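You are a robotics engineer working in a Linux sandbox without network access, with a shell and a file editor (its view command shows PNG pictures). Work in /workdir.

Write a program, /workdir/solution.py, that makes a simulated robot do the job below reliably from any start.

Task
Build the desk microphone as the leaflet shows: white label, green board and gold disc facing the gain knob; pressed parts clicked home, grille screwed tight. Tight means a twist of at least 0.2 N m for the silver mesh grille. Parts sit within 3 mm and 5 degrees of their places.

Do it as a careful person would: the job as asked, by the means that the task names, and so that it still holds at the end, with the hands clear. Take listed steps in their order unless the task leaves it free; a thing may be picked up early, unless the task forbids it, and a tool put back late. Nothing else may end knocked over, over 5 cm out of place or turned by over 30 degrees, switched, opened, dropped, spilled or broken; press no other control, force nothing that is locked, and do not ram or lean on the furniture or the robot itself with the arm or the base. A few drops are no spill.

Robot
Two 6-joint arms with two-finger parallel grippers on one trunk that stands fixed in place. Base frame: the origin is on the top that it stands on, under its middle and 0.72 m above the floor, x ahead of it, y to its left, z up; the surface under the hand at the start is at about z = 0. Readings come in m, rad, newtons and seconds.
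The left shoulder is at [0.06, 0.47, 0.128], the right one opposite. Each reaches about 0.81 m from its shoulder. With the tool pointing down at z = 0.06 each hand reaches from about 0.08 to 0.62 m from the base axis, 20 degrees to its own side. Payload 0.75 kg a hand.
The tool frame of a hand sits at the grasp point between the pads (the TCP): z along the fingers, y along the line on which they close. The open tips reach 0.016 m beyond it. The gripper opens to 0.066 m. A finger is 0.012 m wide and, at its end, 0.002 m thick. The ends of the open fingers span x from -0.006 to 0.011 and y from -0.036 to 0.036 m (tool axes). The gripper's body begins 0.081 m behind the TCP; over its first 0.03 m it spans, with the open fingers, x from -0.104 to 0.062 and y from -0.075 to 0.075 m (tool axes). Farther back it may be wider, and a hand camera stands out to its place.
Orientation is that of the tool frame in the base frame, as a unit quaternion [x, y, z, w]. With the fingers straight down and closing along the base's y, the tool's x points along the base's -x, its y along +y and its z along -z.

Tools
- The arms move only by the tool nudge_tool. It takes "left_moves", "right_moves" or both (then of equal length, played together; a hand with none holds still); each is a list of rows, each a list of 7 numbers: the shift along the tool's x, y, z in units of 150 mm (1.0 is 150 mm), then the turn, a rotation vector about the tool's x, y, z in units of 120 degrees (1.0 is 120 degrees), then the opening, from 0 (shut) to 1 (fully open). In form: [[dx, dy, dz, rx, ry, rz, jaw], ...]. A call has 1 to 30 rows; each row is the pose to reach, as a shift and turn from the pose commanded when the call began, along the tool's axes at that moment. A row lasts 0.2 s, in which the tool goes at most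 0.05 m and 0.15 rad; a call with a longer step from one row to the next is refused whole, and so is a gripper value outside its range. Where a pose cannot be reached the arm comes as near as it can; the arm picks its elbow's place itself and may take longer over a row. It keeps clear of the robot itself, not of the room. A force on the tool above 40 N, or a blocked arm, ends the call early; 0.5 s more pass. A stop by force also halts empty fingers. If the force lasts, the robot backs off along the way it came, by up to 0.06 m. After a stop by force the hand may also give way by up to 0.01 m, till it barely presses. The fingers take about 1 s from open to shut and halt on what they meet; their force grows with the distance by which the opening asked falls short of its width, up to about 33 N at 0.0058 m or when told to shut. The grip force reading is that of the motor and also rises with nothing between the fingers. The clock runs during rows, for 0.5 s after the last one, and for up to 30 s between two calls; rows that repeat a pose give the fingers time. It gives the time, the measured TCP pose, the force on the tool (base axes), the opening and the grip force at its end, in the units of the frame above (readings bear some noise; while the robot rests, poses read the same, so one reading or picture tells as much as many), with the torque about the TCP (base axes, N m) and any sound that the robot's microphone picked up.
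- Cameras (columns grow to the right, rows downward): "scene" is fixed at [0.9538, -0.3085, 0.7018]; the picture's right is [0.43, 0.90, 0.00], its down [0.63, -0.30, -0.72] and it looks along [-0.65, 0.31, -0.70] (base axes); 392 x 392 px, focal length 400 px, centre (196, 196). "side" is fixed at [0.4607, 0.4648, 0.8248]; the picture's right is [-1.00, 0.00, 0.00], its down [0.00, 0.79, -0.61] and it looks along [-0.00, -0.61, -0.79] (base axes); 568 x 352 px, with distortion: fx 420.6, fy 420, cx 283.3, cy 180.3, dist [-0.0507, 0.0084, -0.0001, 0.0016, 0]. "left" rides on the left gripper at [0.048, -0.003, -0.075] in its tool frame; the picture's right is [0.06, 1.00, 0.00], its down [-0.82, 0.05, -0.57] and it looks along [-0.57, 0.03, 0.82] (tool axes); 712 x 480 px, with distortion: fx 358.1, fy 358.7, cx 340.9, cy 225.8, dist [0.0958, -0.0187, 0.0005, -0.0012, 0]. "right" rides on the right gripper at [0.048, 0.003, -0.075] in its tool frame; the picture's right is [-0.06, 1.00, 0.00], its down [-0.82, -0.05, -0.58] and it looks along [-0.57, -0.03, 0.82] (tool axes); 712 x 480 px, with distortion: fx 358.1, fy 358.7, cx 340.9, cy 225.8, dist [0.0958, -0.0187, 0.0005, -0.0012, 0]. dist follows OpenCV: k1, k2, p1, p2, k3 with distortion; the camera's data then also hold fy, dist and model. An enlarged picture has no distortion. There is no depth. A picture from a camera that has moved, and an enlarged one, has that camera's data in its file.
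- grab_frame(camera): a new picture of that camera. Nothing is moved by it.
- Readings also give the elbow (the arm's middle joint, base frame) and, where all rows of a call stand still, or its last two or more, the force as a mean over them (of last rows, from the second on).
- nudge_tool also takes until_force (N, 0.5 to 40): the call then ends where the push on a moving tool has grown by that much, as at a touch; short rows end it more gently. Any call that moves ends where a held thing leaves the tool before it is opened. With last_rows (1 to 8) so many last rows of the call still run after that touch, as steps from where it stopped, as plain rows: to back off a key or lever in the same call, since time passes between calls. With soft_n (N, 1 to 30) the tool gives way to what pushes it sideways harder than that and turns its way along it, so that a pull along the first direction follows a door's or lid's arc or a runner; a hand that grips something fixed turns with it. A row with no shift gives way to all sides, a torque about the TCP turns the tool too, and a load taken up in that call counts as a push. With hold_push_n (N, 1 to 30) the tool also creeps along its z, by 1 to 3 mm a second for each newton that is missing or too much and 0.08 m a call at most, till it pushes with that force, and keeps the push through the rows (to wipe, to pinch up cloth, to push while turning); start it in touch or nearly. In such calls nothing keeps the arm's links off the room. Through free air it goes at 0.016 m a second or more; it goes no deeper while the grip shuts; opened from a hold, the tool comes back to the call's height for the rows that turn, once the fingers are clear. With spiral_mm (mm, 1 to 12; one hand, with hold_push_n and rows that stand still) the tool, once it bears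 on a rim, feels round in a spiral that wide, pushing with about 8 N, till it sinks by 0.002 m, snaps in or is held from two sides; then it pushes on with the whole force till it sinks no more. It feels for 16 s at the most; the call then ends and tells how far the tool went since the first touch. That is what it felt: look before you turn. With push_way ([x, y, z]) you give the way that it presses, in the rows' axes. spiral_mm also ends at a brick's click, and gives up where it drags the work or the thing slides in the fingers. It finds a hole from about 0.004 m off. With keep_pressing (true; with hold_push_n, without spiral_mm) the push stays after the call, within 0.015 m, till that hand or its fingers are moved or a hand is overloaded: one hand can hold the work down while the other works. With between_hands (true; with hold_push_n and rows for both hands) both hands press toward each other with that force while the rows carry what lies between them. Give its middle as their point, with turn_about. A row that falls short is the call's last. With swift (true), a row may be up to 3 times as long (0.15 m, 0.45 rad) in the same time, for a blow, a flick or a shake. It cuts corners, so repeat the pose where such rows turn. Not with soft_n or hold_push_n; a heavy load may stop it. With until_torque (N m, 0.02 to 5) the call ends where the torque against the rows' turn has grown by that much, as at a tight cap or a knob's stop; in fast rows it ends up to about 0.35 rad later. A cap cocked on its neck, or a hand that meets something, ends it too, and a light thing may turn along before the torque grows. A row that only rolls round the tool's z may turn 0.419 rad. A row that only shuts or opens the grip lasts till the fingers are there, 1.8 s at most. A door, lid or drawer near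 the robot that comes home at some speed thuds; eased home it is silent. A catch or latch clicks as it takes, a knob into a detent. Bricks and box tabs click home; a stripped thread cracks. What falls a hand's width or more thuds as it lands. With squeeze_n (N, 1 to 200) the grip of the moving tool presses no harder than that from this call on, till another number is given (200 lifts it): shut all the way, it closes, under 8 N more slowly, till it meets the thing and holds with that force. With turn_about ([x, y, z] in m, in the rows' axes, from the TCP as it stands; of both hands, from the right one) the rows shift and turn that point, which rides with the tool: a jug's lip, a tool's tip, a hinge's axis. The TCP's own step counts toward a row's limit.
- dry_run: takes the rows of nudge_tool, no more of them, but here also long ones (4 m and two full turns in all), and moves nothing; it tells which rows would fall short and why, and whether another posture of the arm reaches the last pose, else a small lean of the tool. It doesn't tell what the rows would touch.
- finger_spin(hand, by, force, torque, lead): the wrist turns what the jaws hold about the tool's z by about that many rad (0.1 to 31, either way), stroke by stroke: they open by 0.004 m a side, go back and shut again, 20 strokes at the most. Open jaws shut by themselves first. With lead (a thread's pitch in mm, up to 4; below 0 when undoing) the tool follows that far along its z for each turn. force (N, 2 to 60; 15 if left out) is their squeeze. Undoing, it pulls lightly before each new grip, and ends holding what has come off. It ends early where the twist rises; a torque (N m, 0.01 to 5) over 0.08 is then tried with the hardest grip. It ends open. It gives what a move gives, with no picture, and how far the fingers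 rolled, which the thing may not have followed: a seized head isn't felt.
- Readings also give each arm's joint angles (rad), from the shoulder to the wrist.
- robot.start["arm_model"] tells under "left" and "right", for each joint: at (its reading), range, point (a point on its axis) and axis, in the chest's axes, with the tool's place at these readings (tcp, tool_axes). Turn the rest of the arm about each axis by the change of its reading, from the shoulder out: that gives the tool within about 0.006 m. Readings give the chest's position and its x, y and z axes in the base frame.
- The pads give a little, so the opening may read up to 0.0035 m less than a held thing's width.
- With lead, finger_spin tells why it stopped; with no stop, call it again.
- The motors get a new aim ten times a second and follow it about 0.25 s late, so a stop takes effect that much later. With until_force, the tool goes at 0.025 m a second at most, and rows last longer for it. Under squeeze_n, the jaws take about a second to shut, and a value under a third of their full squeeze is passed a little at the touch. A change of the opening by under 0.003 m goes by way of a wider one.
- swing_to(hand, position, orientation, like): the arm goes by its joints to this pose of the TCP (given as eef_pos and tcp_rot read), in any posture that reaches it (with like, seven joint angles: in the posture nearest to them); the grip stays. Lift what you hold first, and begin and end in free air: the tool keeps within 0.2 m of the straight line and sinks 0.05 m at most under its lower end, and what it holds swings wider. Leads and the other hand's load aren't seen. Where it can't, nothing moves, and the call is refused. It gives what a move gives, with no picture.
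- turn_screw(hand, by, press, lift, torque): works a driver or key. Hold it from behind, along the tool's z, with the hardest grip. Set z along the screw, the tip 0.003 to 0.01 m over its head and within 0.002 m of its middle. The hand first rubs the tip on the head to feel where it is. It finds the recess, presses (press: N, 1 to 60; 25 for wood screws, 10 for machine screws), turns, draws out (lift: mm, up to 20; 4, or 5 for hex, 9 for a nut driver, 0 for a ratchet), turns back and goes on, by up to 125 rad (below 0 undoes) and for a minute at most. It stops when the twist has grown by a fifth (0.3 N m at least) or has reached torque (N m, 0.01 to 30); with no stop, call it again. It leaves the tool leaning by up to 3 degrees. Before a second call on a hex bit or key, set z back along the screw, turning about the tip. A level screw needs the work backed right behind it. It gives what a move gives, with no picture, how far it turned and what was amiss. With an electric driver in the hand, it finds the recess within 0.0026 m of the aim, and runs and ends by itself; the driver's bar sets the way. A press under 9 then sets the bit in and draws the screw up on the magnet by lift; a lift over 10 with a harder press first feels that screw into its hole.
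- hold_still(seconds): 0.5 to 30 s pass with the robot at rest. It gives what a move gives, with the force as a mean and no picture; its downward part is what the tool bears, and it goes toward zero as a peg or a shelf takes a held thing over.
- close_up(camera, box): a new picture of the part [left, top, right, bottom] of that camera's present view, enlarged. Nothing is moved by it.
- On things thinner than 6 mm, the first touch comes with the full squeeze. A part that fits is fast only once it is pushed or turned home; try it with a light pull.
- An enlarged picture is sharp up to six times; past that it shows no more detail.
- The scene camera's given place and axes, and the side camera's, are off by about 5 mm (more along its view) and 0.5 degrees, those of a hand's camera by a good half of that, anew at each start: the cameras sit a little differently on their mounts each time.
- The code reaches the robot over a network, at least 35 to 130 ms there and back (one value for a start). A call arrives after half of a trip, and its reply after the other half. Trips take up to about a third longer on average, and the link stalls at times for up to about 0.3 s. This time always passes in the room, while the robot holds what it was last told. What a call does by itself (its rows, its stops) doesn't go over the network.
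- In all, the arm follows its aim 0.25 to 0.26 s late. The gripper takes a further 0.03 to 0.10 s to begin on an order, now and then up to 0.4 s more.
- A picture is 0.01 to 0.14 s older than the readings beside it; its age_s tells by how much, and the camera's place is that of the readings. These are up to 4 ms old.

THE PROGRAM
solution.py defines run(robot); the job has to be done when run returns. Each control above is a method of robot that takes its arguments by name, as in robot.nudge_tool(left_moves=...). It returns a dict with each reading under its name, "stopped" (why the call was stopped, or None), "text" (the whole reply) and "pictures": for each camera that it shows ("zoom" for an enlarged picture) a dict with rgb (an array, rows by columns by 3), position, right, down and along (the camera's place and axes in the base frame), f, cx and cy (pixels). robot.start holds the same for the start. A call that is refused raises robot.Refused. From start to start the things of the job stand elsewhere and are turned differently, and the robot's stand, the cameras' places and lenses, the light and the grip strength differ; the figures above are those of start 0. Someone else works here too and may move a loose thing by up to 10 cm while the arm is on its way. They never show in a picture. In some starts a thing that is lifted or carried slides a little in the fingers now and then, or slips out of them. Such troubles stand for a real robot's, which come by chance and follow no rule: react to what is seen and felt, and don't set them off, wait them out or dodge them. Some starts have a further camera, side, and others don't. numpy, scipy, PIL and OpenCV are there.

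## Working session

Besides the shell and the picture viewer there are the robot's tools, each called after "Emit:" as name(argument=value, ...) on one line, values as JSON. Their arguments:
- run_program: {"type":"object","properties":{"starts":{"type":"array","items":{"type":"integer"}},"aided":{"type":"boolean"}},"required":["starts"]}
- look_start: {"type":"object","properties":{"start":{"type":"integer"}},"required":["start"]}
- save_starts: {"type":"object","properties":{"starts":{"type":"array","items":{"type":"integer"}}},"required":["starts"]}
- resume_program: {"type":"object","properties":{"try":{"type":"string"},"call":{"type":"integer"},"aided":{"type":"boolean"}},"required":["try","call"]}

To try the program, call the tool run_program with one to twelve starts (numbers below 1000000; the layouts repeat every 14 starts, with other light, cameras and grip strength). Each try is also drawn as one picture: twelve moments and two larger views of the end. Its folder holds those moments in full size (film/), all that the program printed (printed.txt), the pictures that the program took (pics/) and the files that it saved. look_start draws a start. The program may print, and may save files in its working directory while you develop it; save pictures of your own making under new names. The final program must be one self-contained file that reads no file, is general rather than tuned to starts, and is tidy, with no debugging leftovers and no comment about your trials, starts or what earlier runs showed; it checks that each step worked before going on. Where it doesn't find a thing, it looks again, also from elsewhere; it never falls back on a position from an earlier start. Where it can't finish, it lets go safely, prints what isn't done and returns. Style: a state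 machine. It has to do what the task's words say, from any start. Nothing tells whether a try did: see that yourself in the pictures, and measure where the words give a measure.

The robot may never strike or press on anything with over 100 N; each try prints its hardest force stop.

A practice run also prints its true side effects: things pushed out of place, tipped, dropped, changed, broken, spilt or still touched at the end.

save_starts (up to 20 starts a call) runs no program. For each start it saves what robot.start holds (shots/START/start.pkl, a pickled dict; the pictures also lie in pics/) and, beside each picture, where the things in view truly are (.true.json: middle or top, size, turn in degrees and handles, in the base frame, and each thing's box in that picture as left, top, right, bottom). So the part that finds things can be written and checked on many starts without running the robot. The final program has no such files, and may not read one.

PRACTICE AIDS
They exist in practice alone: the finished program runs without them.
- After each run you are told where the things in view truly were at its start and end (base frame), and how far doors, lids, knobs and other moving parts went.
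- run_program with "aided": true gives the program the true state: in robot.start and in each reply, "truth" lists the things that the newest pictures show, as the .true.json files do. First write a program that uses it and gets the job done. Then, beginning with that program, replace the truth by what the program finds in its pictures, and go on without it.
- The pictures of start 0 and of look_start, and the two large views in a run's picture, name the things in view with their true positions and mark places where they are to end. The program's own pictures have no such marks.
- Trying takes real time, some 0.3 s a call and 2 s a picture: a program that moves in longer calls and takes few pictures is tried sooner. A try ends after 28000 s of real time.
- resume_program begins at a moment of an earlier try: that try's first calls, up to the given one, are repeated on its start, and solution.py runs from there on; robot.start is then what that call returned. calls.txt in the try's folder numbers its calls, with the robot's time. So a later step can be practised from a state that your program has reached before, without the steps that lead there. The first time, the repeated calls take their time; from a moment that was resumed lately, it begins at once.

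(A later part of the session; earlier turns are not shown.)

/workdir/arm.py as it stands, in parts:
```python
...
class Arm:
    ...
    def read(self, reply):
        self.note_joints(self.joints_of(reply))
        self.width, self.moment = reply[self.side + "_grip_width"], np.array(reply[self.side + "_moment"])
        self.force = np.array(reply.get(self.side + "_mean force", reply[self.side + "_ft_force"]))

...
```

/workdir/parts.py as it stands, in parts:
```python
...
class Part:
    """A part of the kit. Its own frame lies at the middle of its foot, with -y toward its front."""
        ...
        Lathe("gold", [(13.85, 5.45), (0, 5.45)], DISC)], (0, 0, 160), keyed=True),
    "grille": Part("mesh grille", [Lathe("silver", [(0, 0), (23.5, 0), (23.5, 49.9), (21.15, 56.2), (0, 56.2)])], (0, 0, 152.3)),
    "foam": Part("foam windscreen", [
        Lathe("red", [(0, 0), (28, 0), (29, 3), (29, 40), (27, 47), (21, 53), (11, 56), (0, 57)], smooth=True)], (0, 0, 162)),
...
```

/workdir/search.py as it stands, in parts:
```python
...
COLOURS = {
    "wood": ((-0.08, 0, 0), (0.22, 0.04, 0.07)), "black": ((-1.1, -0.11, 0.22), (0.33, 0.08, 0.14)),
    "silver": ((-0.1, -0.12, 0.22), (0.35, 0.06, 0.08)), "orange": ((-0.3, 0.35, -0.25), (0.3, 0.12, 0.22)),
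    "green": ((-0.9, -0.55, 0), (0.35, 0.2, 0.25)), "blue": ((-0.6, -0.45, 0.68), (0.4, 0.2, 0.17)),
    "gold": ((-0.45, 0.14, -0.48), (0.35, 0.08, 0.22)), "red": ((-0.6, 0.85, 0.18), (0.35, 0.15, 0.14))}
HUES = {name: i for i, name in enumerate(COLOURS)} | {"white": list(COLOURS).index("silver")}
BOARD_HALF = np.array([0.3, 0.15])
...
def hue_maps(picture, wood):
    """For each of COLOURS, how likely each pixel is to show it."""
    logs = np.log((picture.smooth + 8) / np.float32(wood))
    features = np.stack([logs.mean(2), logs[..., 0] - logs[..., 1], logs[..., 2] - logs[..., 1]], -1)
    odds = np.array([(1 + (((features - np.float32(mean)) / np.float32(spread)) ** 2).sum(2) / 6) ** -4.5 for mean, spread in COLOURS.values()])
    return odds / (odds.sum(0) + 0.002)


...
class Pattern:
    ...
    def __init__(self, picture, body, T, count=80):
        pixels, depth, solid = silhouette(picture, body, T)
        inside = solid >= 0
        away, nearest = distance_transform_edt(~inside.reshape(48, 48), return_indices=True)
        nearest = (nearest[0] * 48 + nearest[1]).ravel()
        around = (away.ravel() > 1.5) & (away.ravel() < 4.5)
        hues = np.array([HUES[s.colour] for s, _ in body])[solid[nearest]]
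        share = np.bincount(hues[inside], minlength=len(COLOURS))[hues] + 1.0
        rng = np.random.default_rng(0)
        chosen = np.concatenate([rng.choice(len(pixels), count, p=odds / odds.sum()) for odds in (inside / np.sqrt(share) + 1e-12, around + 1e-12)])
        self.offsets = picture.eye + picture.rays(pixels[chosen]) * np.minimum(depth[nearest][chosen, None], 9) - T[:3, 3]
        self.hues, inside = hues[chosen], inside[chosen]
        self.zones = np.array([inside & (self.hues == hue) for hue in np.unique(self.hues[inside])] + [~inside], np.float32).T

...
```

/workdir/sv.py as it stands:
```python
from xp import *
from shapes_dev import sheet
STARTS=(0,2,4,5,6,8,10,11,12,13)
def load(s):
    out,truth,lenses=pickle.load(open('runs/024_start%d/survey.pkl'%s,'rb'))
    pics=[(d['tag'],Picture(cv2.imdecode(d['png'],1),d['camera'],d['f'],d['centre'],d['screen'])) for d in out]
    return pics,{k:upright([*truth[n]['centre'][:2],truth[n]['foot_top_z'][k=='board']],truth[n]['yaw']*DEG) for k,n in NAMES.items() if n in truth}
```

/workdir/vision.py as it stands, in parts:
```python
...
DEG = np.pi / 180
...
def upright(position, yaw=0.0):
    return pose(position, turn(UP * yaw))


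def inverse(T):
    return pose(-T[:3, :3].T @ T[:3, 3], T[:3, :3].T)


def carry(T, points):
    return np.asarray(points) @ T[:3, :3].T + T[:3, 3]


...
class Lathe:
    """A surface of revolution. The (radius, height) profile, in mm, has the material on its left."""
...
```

View /workdir/pics/m.png

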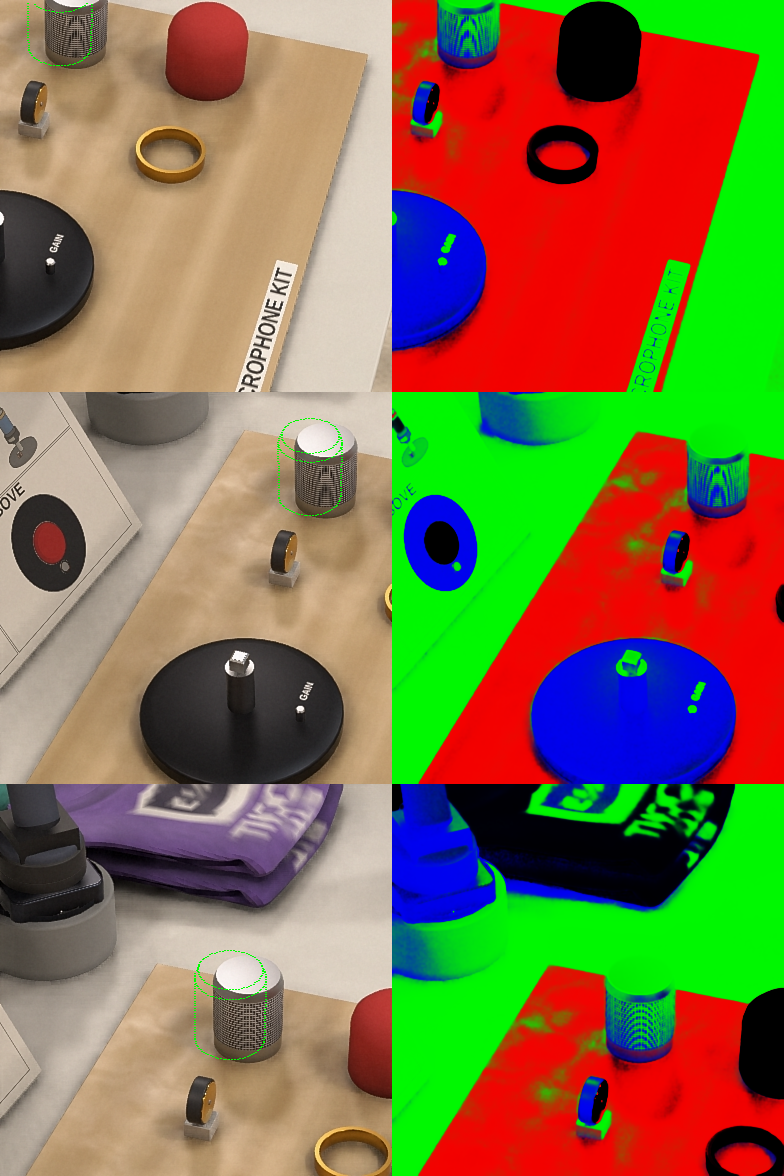

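```bash
cd /workdir && python3 - <<'EOF'
s=open('search.py').read()
s=s.replace('''HUES = {name: i for i, name in enumerate(COLOURS)} | {"white": list(COLOURS).index("silver")}''','''HUES = {name: i for i, name in enumerate([*COLOURS, "mesh"])}
HUES["white"] = HUES["silver"]''')
s=s.replace('''    """For each of COLOURS, how likely each pixel is to show it."""''','''    """For each of HUES, how likely each pixel is to show it."""''')
s=s.replace('''    return odds / (odds.sum(0) + 0.002)''','''    maps = odds / (odds.sum(0) + 0.002)
    return np.r_[maps, [maps[HUES["silver"]] + maps[HUES["black"]]]]''')
s=s.replace('minlength=len(COLOURS))','minlength=len(HUES))')
open('search.py','w').write(s)
s=open('parts.py').read()
s=s.replace('''Part("mesh grille", [Lathe("silver", [(0, 0), (23.5, 0), (23.5, 49.9), (21.15, 56.2), (0, 56.2)])], (0, 0, 152.3)),''','''Part("mesh grille", [
        Lathe("mesh", [(0, 0), (23.5, 0), (23.5, 49.9)]), Lathe("silver", [(23.5, 49.9), (21.15, 56.2), (0, 56.2)])], (0, 0, 152.3)),''')
open('parts.py','w').write(s)
EOF
python3 t12.py | sed 's/cha.*foa/ /' | cut -c1-90
cat > t14.py <<'EOF'
from sv import *
for s in STARTS:
    out,truth,lenses=pickle.load(open('runs/024_start%d/survey.pkl'%s,'rb'))
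    L=truth.get('leaflet'); B=truth[NAMES['board']]; T=upright(B['centre'],B['yaw']*DEG)
    print(s,B['centre'],B['yaw'],L['centre'],L['size'],L['yaw'],'in board',carry(inverse(T),L['centre']).round(3),'shoulders',carry(inverse(T),[(.06,.47,0),(.06,-.47,0)])[:,:2].round(2).tolist(), 'eye',np.round(lenses[0]['position'],2))
EOF
python3 t14.py
```

```text
 0 12 sta 80,56,81/48, 6,34   95,80,96/39, 3,21 gri 57,53,51/51, 4,35 mou 66,64,69/29, 6,2
 2 10 sta 79,71,67/40,10,51   94,81,99/34, 6,29 gri 70,50,73/49, 5,31 mou 61,68,67/21, 6,1
 4 10 sta 83,75,83/34, 5,33   98,81,99/30, 4,23 gri 69,44,69/52,12,25 mou 55,63,58/25, 9, 
 5 10 sta 85,77,85/43,77,85   94,82,97/37, 3,26 gri 74,49,76/46, 3,25 mou 65,58,71/26, 6,2
 6 10 sta 81,44,65/46, 2,33   97,70,95/38, 3,45 gri 72,37,70/47,10,23 mou 68,56,69/25,12,1
 8 10 sta 83,72,85/48, 6,51   97,83,97/51, 3,39 gri 70,45,68/46, 3,29 mou 64,62,63/25, 8,1
10 11 sta 83,68,81/41, 6,40   98,78,98/32, 1,29 gri 70,43,69/52, 6,28 mou 66,64,67/24,14,1
11 9 sta 80,74,74/37, 6,28   98,82,100/46, 4,38 gri 77,55,78/43, 3,20 mou 56,59,57/29, 6,2
12 11 sta 84,75,83/36, 7,36   97,82,98/39, 1,28 gri 75,49,74/44, 3,26 mou 62,60,64/24, 9,1
13 10 sta 82,46,80/34, 3,25   96,68,96/ 9,44, 4 gri 78,42,76/57, 5,37 mou 74,59,69/25, 6,1
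0 [0.388, -0.045, 0.004] 136.0 [0.2, -0.284, 0.133] [0.42, 0.193, 0.265] 129.0 in board [-0.031  0.303  0.129] shoulders [[0.59, -0.14], [-0.06, 0.53]] eye [ 0.95 -0.31  0.7 ]
2 [0.389, -0.045, 0.004] 135.0 [0.218, -0.3, 0.133] [0.42, 0.193, 0.265] 138.0 in board [-0.059  0.301  0.129] shoulders [[0.6, -0.13], [-0.07, 0.53]] eye [0.62 0.2  0.92]
4 [0.401, -0.053, 0.004] 137.0 [0.247, -0.323, 0.133] [0.42, 0.193, 0.265] 138.0 in board [-0.072  0.302  0.129] shoulders [[0.61, -0.15], [-0.04, 0.54]] eye [ 0.26 -0.    0.98]
5 [0.381, -0.027, 0.004] 134.0 [0.199, -0.311, 0.133] [0.42, 0.193, 0.265] 147.0 in board [-0.078  0.328  0.129] shoulders [[0.58, -0.11], [-0.1, 0.54]] eye [0.57 0.01 0.95]
6 [0.321, -0.028, 0.004] 44.0 [0.165, 0.273, 0.133] [0.42, 0.193, 0.265] 38.0 in board [0.097 0.325 0.129] shoulders [[0.16, 0.54], [-0.49, -0.14]] eye [ 0.68 -0.06  0.97]
8 [0.393, -0.044, 0.004] 134.0 [0.166, -0.277, 0.133] [0.42, 0.193, 0.265] 149.0 in board [-0.01   0.325  0.129] shoulders [[0.6, -0.12], [-0.08, 0.54]] eye [ 0.27 -0.01  0.98]
10 [0.323, -0.021, 0.004] 44.0 [0.165, 0.26, 0.133] [0.42, 0.193, 0.265] 36.0 in board [0.082 0.312 0.129] shoulders [[0.15, 0.54], [-0.5, -0.14]] eye [ 0.67 -0.15  1.27]
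11 [0.38, -0.038, 0.004] 135.0 [0.23, -0.315, 0.133] [0.42, 0.193, 0.265] 138.0 in board [-0.09   0.302  0.129] shoulders [[0.59, -0.13], [-0.08, 0.53]] eye [ 0.57 -0.19  0.96]
12 [0.398, -0.036, 0.004] 134.0 [0.147, -0.26, 0.133] [0.42, 0.193, 0.265] 137.0 in board [0.013 0.336 0.129] shoulders [[0.6, -0.11], [-0.08, 0.54]] eye [ 0.4  -0.14  0.98]
13 [0.303, -0.041, 0.004] 48.0 [0.154, 0.234, 0.133] [0.42, 0.193, 0.265] 47.0 in board [0.105 0.295 0.129] shoulders [[0.22, 0.52], [-0.48, -0.11]] eye [ 0.48 -0.4   0.97]
```

```bash
cd /workdir; grep -E "entry|down|slide|pushed|press" runs/015_start13/printed.txt | sed -E 's/dH.*REL/REL/; s/ sd .*//; s/F \[.*\] w/w/' | cut -c1-130 | head -60; grep -E "entry|down|slide|pushed|press" runs/016_start13/printed.txt | sed -E 's/dH.*REL/REL/; s/ sd .*//; s/F \[.*\] w/w/' | cut -c1-130 | head -30
```

```text
41 entry knob sup 0.58/139 0.67/80 REL -2.0 -0.5 7.9 -0.2 -0.6 0.0
43 down knob sup 0.61/139 0.67/78 REL -1.8 -0.6 7.5 -0.2 -0.6 0.0
45 down knob sup 0.60/139 0.68/76 REL -1.7 -0.5 5.9 -0.2 -0.5 0.0
46 press 6 moved 0.9 0.3 -1.3 0.2 -0.0 -0.1 w 0.0169 
47 pushed knob sup 0.59/139 0.69/76 REL -1.6 -0.5 4.5 -0.2 -0.6 0.0
48 press 10 moved 0.7 0.1 -1.0 0.0 -0.1 0.1 w 0.0169 
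49 pushed knob sup 0.58/139 0.68/76 REL -1.7 -0.5 3.5 -0.3 -0.7 0.0
50 press 14 moved 0.6 0.2 -2.0 -0.0 0.0 0.0 w 0.0169 heard: snap
51 pushed knob sup 0.59/139 0.68/77 REL -1.2 -0.3 1.2 0.2 -1.6 0.0
52 press 0 moved 0.6 0.2 -0.5 0.1 0.2 -0.2 w 0.0169 
88 entry mount sup 0.63/945 0.77/131 REL -2.1 0.4 9.6 -0.5 0.0 0.6
90 down mount sup 0.63/945 0.75/134 REL -1.0 0.4 9.3 -0.6 -0.0 0.5
92 down mount sup 0.63/945 0.69/142 REL -0.6 -0.9 4.3 -1.0 0.4 1.4
93 press 6 moved 0.9 0.5 -1.2 0.1 -0.0 -0.0 w 0.0551 
94 pushed mount sup 0.63/945 0.68/147 REL -0.5 -0.6 3.2 -1.3 0.5 0.6
95 press 10 moved 0.9 0.6 -1.3 0.0 -0.2 -0.0 w 0.0551 
96 pushed mount sup 0.64/945 0.69/151 REL -0.2 -0.1 1.9 -1.8 0.5 -0.0
97 press 14 moved 0.8 1.2 -1.0 0.3 0.1 -0.3 w 0.0551 heard: snap
98 pushed mount sup 0.63/945 0.68/155 REL 0.3 0.5 1.0 -1.6 0.6 -0.8
99 press 0 moved 0.8 1.0 -0.1 0.1 -0.1 -0.1 w 0.0551 
143 entry chassis sup 0.34/623 0.00/0 REL -0.1 -0.6 9.7 -0.1 -0.2 0.2
145 down chassis sup 0.34/618 0.00/0 REL -0.6 -0.4 7.1 -0.4 0.1 0.1
147 down chassis sup 0.34/618 0.00/0 REL -1.4 0.0 4.4 -0.8 0.4 0.1
148 press 6 moved 0.6 -1.6 -4.0 -0.6 -0.2 0.3 w 0.0389 
149 pushed chassis sup 0.34/628 0.00/0 REL -0.9 0.6 0.4 -0.4 -0.8 0.2
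150 press 10 moved 0.6 0.4 -1.2 0.0 0.0 -0.1 w 0.0389 heard: snap
151 pushed chassis sup 0.39/651 0.00/0 REL 3.0 3.3 -1.3 0.9 -2.8 -2.1
152 press 0 moved 0.7 0.6 0.0 0.0 0.0 -0.1 w 0.0389 
186 entry tube sup 0.51/488 0.00/0 REL -1.9 0.4 66.5 -0.1 0.1 0.0
188 down tube sup 0.51/488 0.00/0 REL -0.9 0.4 66.1 -0.0 -0.0 0.0
190 down tube sup 0.51/488 0.00/0 REL -0.6 1.4 64.2 -0.1 0.1 0.0
192 slide tube sup 0.48/488 0.00/0 REL -0.3 2.3 49.4 0.4 -0.9 0.0
194 slide tube sup 0.53/486 0.15/130 REL 4.4 3.1 35.0 -0.0 0.9 0.0
196 slide tube sup 0.49/486 0.35/117 REL 6.0 2.4 27.4 3.4 -8.3 0.0
198 slide tube sup 0.47/491 0.32/290 REL 1.0 0.5 14.6 0.5 -1.7 0.0
200 slide tube sup 0.39/490 0.26/289 REL -0.3 -0.5 4.5 0.0 0.4 -0.0
201 press 6 moved 0.6 -1.0 -1.2 -0.1 0.1 -0.3 w 0.0457 
202 pushed tube sup 0.38/491 0.30/353 REL -1.9 -1.6 3.9 0.3 -1.5 0.0
203 press 10 moved 0.6 -0.2 -0.5 0.1 0.1 -0.4 w 0.0457 
204 pushed tube sup 0.38/489 0.31/371 REL -1.8 -1.6 3.7 0.7 -2.1 0.0
205 press 14 moved 0.7 0.3 -0.2 0.2 0.1 -0.4 w 0.0457 
206 pushed tube sup 0.39/488 0.45/382 REL -1.4 -1.4 0.7 0.3 -0.5 0.0
207 press 18 moved 0.7 0.2 -0.4 0.2 0.2 -0.3 w 0.0457 
208 pushed tube sup 0.40/482 0.46/395 REL -0.8 -1.2 0.1 0.5 -0.7 0.0
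209 press 23 moved 0.0 -0.3 -3.9 -0.2 0.5 -0.2 w 0.0461 
210 pushed tube sup 0.43/520 0.49/470 REL 1.0 -0.1 -3.8 0.7 -2.5 0.0
211 press 28 moved 1.1 0.5 -0.9 0.2 -0.1 -0.1 w 0.0454 
212 pushed tube sup 0.42/485 0.48/466 REL 1.0 -0.0 -4.1 0.3 -1.6 0.0
213 press 0 moved 0.8 0.4 -0.4 0.1 0.1 -0.1 w 0.0454 
258 entry ring sup 0.07/332 0.05/268 REL 1.4 -0.8 15.3 -3.0 0.8 0.0
260 down ring sup 0.07/329 0.06/247 REL 3.2 -2.2 12.2 -0.2 3.0 0.0
262 down ring sup 0.07/316 0.05/291 REL 3.8 -3.6 8.9 1.9 3.9 -0.0
264 slide ring sup 0.09/318 0.05/250 REL 1.9 0.3 5.6 0.2 -2.3 0.0
265 press 6 moved 0.5 1.7 -3.8 0.6 0.2 0.3 w 0.0 
266 pushed ring sup 0.11/349 0.06/152 REL 6.5 1.5 -0.2 -1.5 -4.3 0.0
267 press 10 moved -0.3 3.1 -10.2 1.4 0.6 0.2 w 0.0 
268 pushed ring sup 0.09/366 0.07/280 REL 8.7 4.5 -10.5 -0.8 -5.9 0.0
269 press 14 moved -0.5 2.8 -9.2 1.4 0.4 -0.2 w 0.0 
270 pushed ring sup 0.07/367 0.12/309 REL 13.1 6.3 -18.9 1.0 -7.7 0.0
271 press 18 moved -0.1 0.4 -0.4 0.4 -0.2 -1.0 w 0.0 
34 entry ring sup 0.66/602 0.52/376 REL 0.0 1.1 19.0 0.0 -0.0 0.0
36 down ring sup 0.52/598 0.53/388 REL -0.1 0.8 14.1 0.6 -0.3 0.0
38 down ring sup 0.53/598 0.52/410 REL -0.2 0.4 9.1 1.6 -0.6 0.0
40 slide ring sup 0.32/598 0.52/393 REL 0.0 0.0 1.1 1.2 0.2 -0.0
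41 press 6 moved 0.3 0.4 0.1 -0.1 -0.0 0.0 w 0.0472 
42 pushed ring sup 0.31/598 0.54/394 REL 0.0 -0.0 0.8 1.5 -0.0 0.0
43 press 10 moved 0.2 0.6 -0.2 -0.1 0.1 -0.1 w 0.0472 
44 pushed ring sup 0.30/603 0.53/375 REL 0.1 0.0 0.6 0.8 0.1 -0.0
45 press 14 moved 0.2 0.4 0.1 -0.1 0.0 -0.2 w 0.0472 
46 pushed ring sup 0.31/600 0.53/375 REL 0.1 -0.0 0.6 0.8 0.1 -0.0
47 press 18 moved 0.2 0.7 0.1 -0.0 0.0 -0.1 w 0.0472 
48 pushed ring sup 0.31/599 0.54/375 REL 0.1 -0.0 0.5 0.9 0.1 -0.0
49 press 23 moved 0.1 0.6 0.1 -0.2 0.1 -0.1 w 0.0472 
50 pushed ring sup 0.30/600 0.53/374 REL 0.1 -0.0 0.5 0.9 0.1 -0.0
51 press 0 moved 0.1 0.2 0.2 -0.1 -0.0 -0.0 w 0.0472 
91 entry capsule sup 0.49/270 0.40/311 REL -0.4 -1.2 8.6 -0.3 0.3 0.2
93 down capsule sup 0.51/270 0.42/317 REL -0.2 -1.2 8.6 -0.1 0.3 0.4
95 down capsule sup 0.50/270 0.41/318 REL -0.2 -1.3 8.6 -0.0 0.0 0.5
97 slide capsule sup 0.50/270 0.40/315 REL -0.1 -1.1 8.6 -1.0 -0.2 0.0
98 press 6 moved 0.7 0.2 -0.3 0.2 -0.1 -0.1 w 0.009 
99 pushed capsule sup 0.51/270 0.42/320 REL 0.1 -0.9 8.4 -1.0 -0.7 0.2
100 press 10 moved 0.8 1.1 -0.2 0.3 -0.1 -0.1 w 0.009 
101 pushed capsule sup 0.52/272 0.42/333 REL 0.7 -0.3 7.7 -0.8 -1.1 0.1
102 press 14 moved 0.8 0.3 -4.6 0.7 0.2 0.4 w 0.009 heard: snap
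103 pushed capsule sup 0.53/269 0.43/383 REL 1.2 0.0 2.6 -0.2 -1.2 0.4
104 press 0 moved 0.5 0.1 0.5 0.1 0.1 0.1 w 0.009 
```

```bash
cd /workdir && ls runs/021_start13 | grep -v '^o[0-9]' ; for r in 020 022; do echo == $r; cat runs/${r}_start13/solution.py 2>/dev/null; done; cut -c1-200 runs/020_start13/printed.txt | head -40
```

```text
calls.txt
film
film.png
pics
printed.txt
solution.py
== 020
import sys; sys.path.insert(0,'/workdir')
from xp import *
def run(robot):
    rig=resumed(robot,13); done=['knob','mount','chassis','tube','ring','capsule']
    L=rig.arms['left']; R=rig.arms['right']
    L.mount=nudged(L.read_mount,np.array([1.6,1.1,1.1,-.2,.3,-.1])*U)
    rig.call('grab_frame',camera='scene')
    S=rig.true('stand'); print(rig.tell('grille'))
    G=S@KIT['grille'].seat@pose((0,0,.0034)); body=assembly(done[:-1])+shifted(KIT['grille'].body,inverse(S)@G)
    S1=see(rig,L,'stand',S,2*MM,body=body)
    def gap(tag):
        pic=rig.look('left',carry(S1,[(x*.03,y*.03,z) for x in(-1,1) for y in(-1,1) for z in(.11,.22)]),0.005); seat=KIT['grille'].seat
        A=shifted(assembly(done[:-1]),inverse(seat)); g=locate(pic,A,S1@seat,doubt(2*MM,.5*DEG))
        f=locate(pic,KIT['grille'].body,g.T@pose((0,0,.002)),doubt([.2*MM,.2*MM,2*MM],.3*DEG))
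        t=rig.truth[NAMES['grille']]; s=rig.truth[NAMES['stand']]
        print(tag,'sup %.2f %.2f'%(g.support,f.support),'gap %.2f'%(step_between(g.T,f.T)[2]/MM),t['yaw'],t['foot_top_z'],s['centre'][:2],s['yaw'],'M',R.moment[2],'F',R.force,'q6 %.0f'%np.degrees(R.q[5]),'z %.1f'%(R.tool[2,3]/MM),rig.words())
    R.step(np.array([0,0,0,0,0,-1.5]),12); q=R.q.copy()
    for k in range(4):
        R.set_jaw(0); gap('grip')
        for i in range(5):
            q[5]+=0.6; r=R.ramp(q+R.yielding(q,-UP*5,np.zeros(3)),6,until_torque=0.25); gap('turn')
            if r['stopped']: return
        R.set_jaw(1); q[5]-=3; R.ramp(q,24)
== 022
import sys; sys.path.insert(0,'/workdir')
from xp import *
def run(robot):
    rig=resumed(robot,13); R=rig.arms['right']; R.jaw=0; R.slack=np.zeros(6); q=R.q.copy(); q0=q[5]
    for i in range(26):
        q[5]+=(1 if i<4 else 4)*DEG; r=R.ramp(q+R.yielding(q,-UP*5,np.zeros(3)),3); r=R.stay(3); M=R.moment[2]; w=rig.words(); rig.call('close_up',camera='left',box=[200,100,500,400])
        print('aim %.0f q6 %.1f M %.2f'%(np.degrees(q[5]-q0),np.degrees(R.q[5]-q0),M),rig.truth[NAMES['grille']]['yaw'],rig.truth[NAMES['chassis']]['yaw'],rig.truth[NAMES['stand']]['yaw'],w)
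grille [0.273, -0.017, 0.191] yaw 49.0 tilt 0 z [0.162, 0.219]
2 see stand sup 0.60 n 466 4.6 28.5 -20.6 1.6 4.4 5.4
grip sup 0.42 0.60 gap 3.34 49.0 [0.162, 0.219] [0.274, -0.017] 47.0 M -0.01 F [2.33 4.81 2.  ] q6 -87 z 198.4 
turn sup 0.43 0.68 gap 3.30 15.0 [0.162, 0.219] [0.274, -0.017] 47.0 M 0.08 F [0.  0.1 4.2] q6 -52 z 198.4 
turn sup 0.43 0.49 gap 3.21 -20.0 [0.162, 0.219] [0.274, -0.017] 47.0 M 0.1 F [-1.3 -4.5  2.1] q6 -18 z 198.1 
turn sup 0.42 0.44 gap 3.01 -54.0 [0.162, 0.219] [0.274, -0.017] 47.0 M 0.11 F [ -4.6 -12.5   0. ] q6 16 z 198.0 
turn sup 0.43 0.50 gap 2.94 -88.0 [0.162, 0.219] [0.274, -0.017] 47.0 M 0.06 F [-2.9 -5.8  0.3] q6 51 z 197.9 
turn sup 0.43 0.60 gap 2.98 -123.0 [0.162, 0.219] [0.274, -0.017] 47.0 M 0.05 F [-1.8 -6.3  1.3] q6 85 z 197.7 
grip sup 0.43 0.61 gap 2.90 -123.0 [0.162, 0.219] [0.274, -0.017] 47.0 M 0.0 F [-2.84 -6.23  0.02] q6 -86 z 198.0 
turn sup 0.42 0.69 gap 2.73 -157.0 [0.162, 0.219] [0.274, -0.017] 47.0 M 0.07 F [1.5 2.5 4.7] q6 -52 z 198.2 
turn sup 0.42 0.49 gap 2.66 169.0 [0.161, 0.219] [0.274, -0.017] 47.0 M 0.06 F [2.9 6.3 8.3] q6 -18 z 197.9 
turn sup 0.43 0.46 gap 2.47 134.0 [0.161, 0.218] [0.274, -0.017] 47.0 M 0.06 F [-2.8 -7.8  0.6] q6 16 z 197.9 
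turn sup 0.45 0.50 gap 2.53 100.0 [0.161, 0.218] [0.273, -0.017] 47.0 M 0.06 F [ 5.9  9.5 10.5] q6 51 z 197.6 
turn sup 0.45 0.61 gap 2.44 65.0 [0.161, 0.218] [0.273, -0.017] 47.0 M 0.06 F [ 0.9 -0.4  4.4] q6 85 z 197.5 
grip sup 0.43 0.62 gap 2.36 65.0 [0.161, 0.218] [0.273, -0.017] 47.0 M 0.02 F [1.43 2.69 2.1 ] q6 -86 z 197.6 
turn sup 0.44 0.68 gap 2.34 31.0 [0.161, 0.218] [0.273, -0.017] 47.0 M 0.02 F [1.3 2.1 5. ] q6 -52 z 197.4 
turn sup 0.43 0.49 gap 2.11 -3.0 [0.161, 0.218] [0.273, -0.017] 47.0 M 0.06 F [1.1 1.2 3.9] q6 -18 z 197.3 
turn sup 0.44 0.46 gap 2.00 -38.0 [0.161, 0.218] [0.273, -0.017] 47.0 M 0.03 F [-2.3 -7.2 -0.2] q6 17 z 197.2 
turn sup 0.43 0.52 gap 1.95 -72.0 [0.161, 0.218] [0.273, -0.017] 47.0 M 0.03 F [2.  3.7 5.1] q6 51 z 197.0 
turn sup 0.43 0.60 gap 2.03 -106.0 [0.161, 0.218] [0.273, -0.017] 47.0 M 0.04 F [ -2.7 -11.3   0.1] q6 85 z 196.9 
grip sup 0.43 0.60 gap 1.99 -106.0 [0.161, 0.218] [0.273, -0.017] 47.0 M 0.02 F [1.6  2.85 1.28] q6 -86 z 196.5 
turn sup 0.45 0.67 gap 1.86 -140.0 [0.161, 0.218] [0.273, -0.017] 47.0 M 0.06 F [2.1 4.4 4.8] q6 -52 z 196.4 
turn sup 0.45 0.50 gap 1.64 -175.0 [0.161, 0.218] [0.273, -0.017] 47.0 M 0.04 F [3.  5.7 5.9] q6 -18 z 196.1 
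turn sup 0.46 0.46 gap 1.45 151.0 [0.16, 0.218] [0.273, -0.017] 47.0 M 0.03 F [4.8 9.1 7.6] q6 16 z 196.1 
turn sup 0.47 0.50 gap 1.56 117.0 [0.16, 0.217] [0.273, -0.017] 47.0 M 0.06 F [0.  0.1 1.2] q6 51 z 195.9 
turn sup 0.47 0.59 gap 1.48 82.0 [0.16, 0.217] [0.273, -0.017] 47.0 M 0.07 F [-2.2 -6.7  0.7] q6 85 z 195.7 
```

```bash
cd /workdir && cat runs/019_start13/solution.py | tail -22; cat runs/023_start13/printed.txt | cut -c1-170 | tail -32
```

```text
    rig=resumed(robot,13); done=['knob','mount','chassis','tube','ring','capsule']
    L=rig.arms['left']; R=rig.arms['right']; L.jaw=0
    L.mount=nudged(L.read_mount,np.array([1.6,1.1,1.1,-.2,.3,-.1])*U)
    press(rig,L,np.zeros(3),0); L.set_jaw(1.0)
    T=L.tool; back=T[:3,2].copy(); back[2]=0; back=unit(back)
    L.move(pose(T[:3,3]-back*0.17+UP*0.03,T[:3,:3])); rig.call('grab_frame',camera='scene')
    S=rig.true('stand'); print(rig.tell('grille'))
    G=S@KIT['grille'].seat@pose((0,0,.0034)); body=assembly(done[:-1])+shifted(KIT['grille'].body,inverse(S)@G)
    S1=see(rig,L,'stand',S,2*MM,body=body)
    def gap(tag):
        pic=rig.look('left',carry(S1,[(x*.03,y*.03,z) for x in(-1,1) for y in(-1,1) for z in(.11,.22)]),0.005); seat=KIT['grille'].seat
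        A=shifted(assembly(done[:-1]),inverse(seat)); g=locate(pic,A,S1@seat,doubt(2*MM,.5*DEG))
        f=locate(pic,KIT['grille'].body,g.T@pose((0,0,.002)),doubt([.2*MM,.2*MM,2*MM],.3*DEG))
        print(tag,'sup %.2f %.2f'%(g.support,f.support),fmt(step_between(g.T,f.T)),rig.tell('grille'),rig.tell('stand')); rig.dump(tag,pic,[(A,g.T,(255,0,255)),(KIT['grille'].body,f.T,(0,255,0))])
    gap('g0')
    rad=np.arctan2(*(S[:3,3]-R.shoulder)[1::-1])
    travel(R,grasp_pose(S,rad,15*DEG,0.2)@pose((0.01,0,-0.06)),0.28); calib(rig,R); see(rig,R,'stand',S,1*MM,body=body)
    V=pose(G[:3,3]+UP*0.046,hand_frame(rad,0)); R.move(raised(V,0.03),shift=0.01)
    G2=see(rig,R,'grille',G,1*MM,learn=False); V=pose(G2[:3,3]+UP*0.046,hand_frame(rad,0))
    R.move(V,shift=0.005); trim(rig,R,V,np.zeros(3),0.5*MM); print('at',fmt(step_between(V,R.tool)),np.degrees(R.q).round(0),np.degrees(R.limits[-1]))
    for i in range(6):
        r=rig.call('finger_spin',hand='right',by=3.14,force=25,torque=0.3,lead=2); print(rig.n,r['time_s'],rig.words(),'at',fmt(step_between(V,R.tool)),R.width); gap('g%d'%(i+1))
[ 1.2 -3.5  1.7] 
28 both foam sup 0.40/260 0.71/47 dH 0.0 0.0 0.7 0.3 0.1 -0.2 dS -0.2 -0.4 -0.5 -0.0 0.1 0.0 REL -0.3 -1.4 48.4 0.4 -0.0 0.0 sd 0.2 0.2 0.4 0.4 0.4 1.1
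    trim -1.0 1.9 -0.0 -0.7 -0.4 0.0 -> 0.4 0.1 -0.0 0.2 -0.4 0.0 calls 5 True height 1.8
  F [-1.6  3.4 -0.5] 
35 down foam sup 0.35/259 0.90/18 dH 1.4 -0.1 1.2 0.4 1.2 -0.3 dS 0.1 0.1 -0.0 0.2 0.0 -0.0 REL -0.2 0.3 40.3 1.5 0.9 -0.0 sd 0.2 0.2 1.3 0.5 0.6 1.2
  F [-1.7  2.3  0.8] 
37 down foam sup 0.37/289 0.91/18 dH 0.2 0.1 0.3 -0.3 -0.7 0.4 dS -0.0 -0.2 -0.0 0.1 0.0 -0.0 REL -0.2 0.1 36.4 1.0 0.3 -0.0 sd 0.2 0.2 1.6 0.6 0.6 1.3
  F [-2.5  6.   2.4] 
39 down foam sup 0.36/266 0.26/19 dH 0.0 -0.0 -0.4 0.3 1.5 -0.3 dS -1.3 -2.2 0.0 -0.0 -0.0 0.0 REL 2.3 0.5 33.8 2.8 0.4 -0.0 sd 0.8 0.5 1.9 0.7 0.8 1.4
  F [-0.6 -1.   5.3] 
41 slide foam sup 0.42/266 0.33/41 dH -1.4 0.0 -1.2 -0.1 -1.2 0.1 dS -3.0 -0.4 -0.4 0.1 -0.4 0.0 REL 4.9 -3.0 26.0 -0.8 0.1 0.0 sd 0.4 0.3 0.6 0.8 0.6 1.5
  F [-1.1  6.2 -1.1] 
43 slide foam sup 0.36/258 0.42/23 dH -0.0 0.0 -0.3 -0.1 0.5 0.1 dS 1.3 3.8 -0.2 -1.1 0.2 -0.0 REL 0.8 -3.8 23.1 0.6 -0.8 0.0 sd 0.7 0.4 0.9 0.6 0.7 1.6
  F [ 2.7 -0.5  0.4] 
45 slide foam sup 0.39/282 0.52/31 dH -0.1 0.1 0.8 -0.1 -0.9 0.1 dS 4.2 -1.5 -2.6 -0.5 -0.1 -0.0 REL -0.2 0.1 18.9 -1.2 -0.3 0.0 sd 0.1 0.1 0.5 0.6 0.7 1.7
  F [ 0.1  3.7 -1.2] 
47 slide foam sup 0.44/289 0.72/52 dH -0.6 0.0 -0.8 -0.5 -2.2 0.5 dS 1.1 -0.2 3.5 1.3 0.5 -0.1 REL -0.5 1.3 7.5 -3.6 -0.3 0.0 sd 0.2 0.1 0.3 0.4 0.5 1.7
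  F [-4.2  8.3  2.2] 
49 slide foam sup 0.44/281 0.79/54 dH 0.6 -0.1 0.7 0.5 0.8 -0.5 dS -0.4 -0.7 0.1 0.4 0.2 -0.0 REL -0.9 1.6 4.9 -0.1 0.7 0.0 sd 0.2 0.2 0.3 0.4 0.4 1.8
  F [-1.3  1.5  4.4] 
51 slide foam sup 0.39/285 0.77/68 dH 0.2 -0.0 -0.0 0.1 0.4 -0.0 dS 0.8 -1.4 0.4 0.3 0.6 0.0 REL -0.9 1.3 -0.3 -0.9 0.2 0.0 sd 0.2 0.2 0.3 0.3 0.3 1.9
52 press 6 moved -0.3 1.2 -0.6 0.2 0.0 0.3 F [-2.3  5.5  3.6] w 0.0569 
53 pushed foam sup 0.39/289 0.77/69 dH -0.1 0.1 0.1 -0.1 -0.6 0.1 dS -0.2 0.6 -0.5 -0.0 0.1 0.0 REL -0.8 1.4 0.0 -1.4 -0.2 0.0 sd 0.2 0.2 0.3 0.3 0.3 1.9
foam [0.274, -0.019, 0.198] yaw 46.0 tilt 1 z [0.169, 0.227]
54 press 12 moved 0.0 0.7 -0.4 -0.0 0.1 0.1 F [-0.3  0.9  9.5] w 0.0569 
55 pushed foam sup 0.41/286 0.77/68 dH -0.1 -0.1 0.1 0.2 -0.2 -0.1 dS 0.2 0.1 -0.3 0.0 0.1 -0.0 REL -1.0 1.6 0.1 -1.5 0.1 0.0 sd 0.2 0.2 0.3 0.3 0.3 2.0
foam [0.274, -0.018, 0.198] yaw 46.0 tilt 1 z [0.169, 0.226]
56 press 18 moved -0.6 0.9 -0.2 0.0 0.3 0.4 F [-1.8  4.3 14. ] w 0.0569 
57 pushed foam sup 0.42/287 0.77/68 dH -0.2 -0.0 -0.2 0.0 -0.7 -0.0 dS -0.3 0.2 -0.4 -0.1 0.0 0.0 REL -1.0 2.0 0.4 -1.9 0.1 0.0 sd 0.2 0.2 0.3 0.3 0.3 2.1
foam [0.273, -0.018, 0.197] yaw 47.0 tilt 1 z [0.168, 0.227]
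58 press 0 moved 0.3 -0.2 0.5 -0.3 -0.1 0.1 F [ 0.9 -1.4  0.8] w 0.0569 
foam [0.274, -0.018, 0.198] yaw 47.0 tilt 0 z [0.169, 0.226] stand [0.273, -0.018, 0.037] yaw 46.0 tilt 0 z [0.007, 0.067]
```

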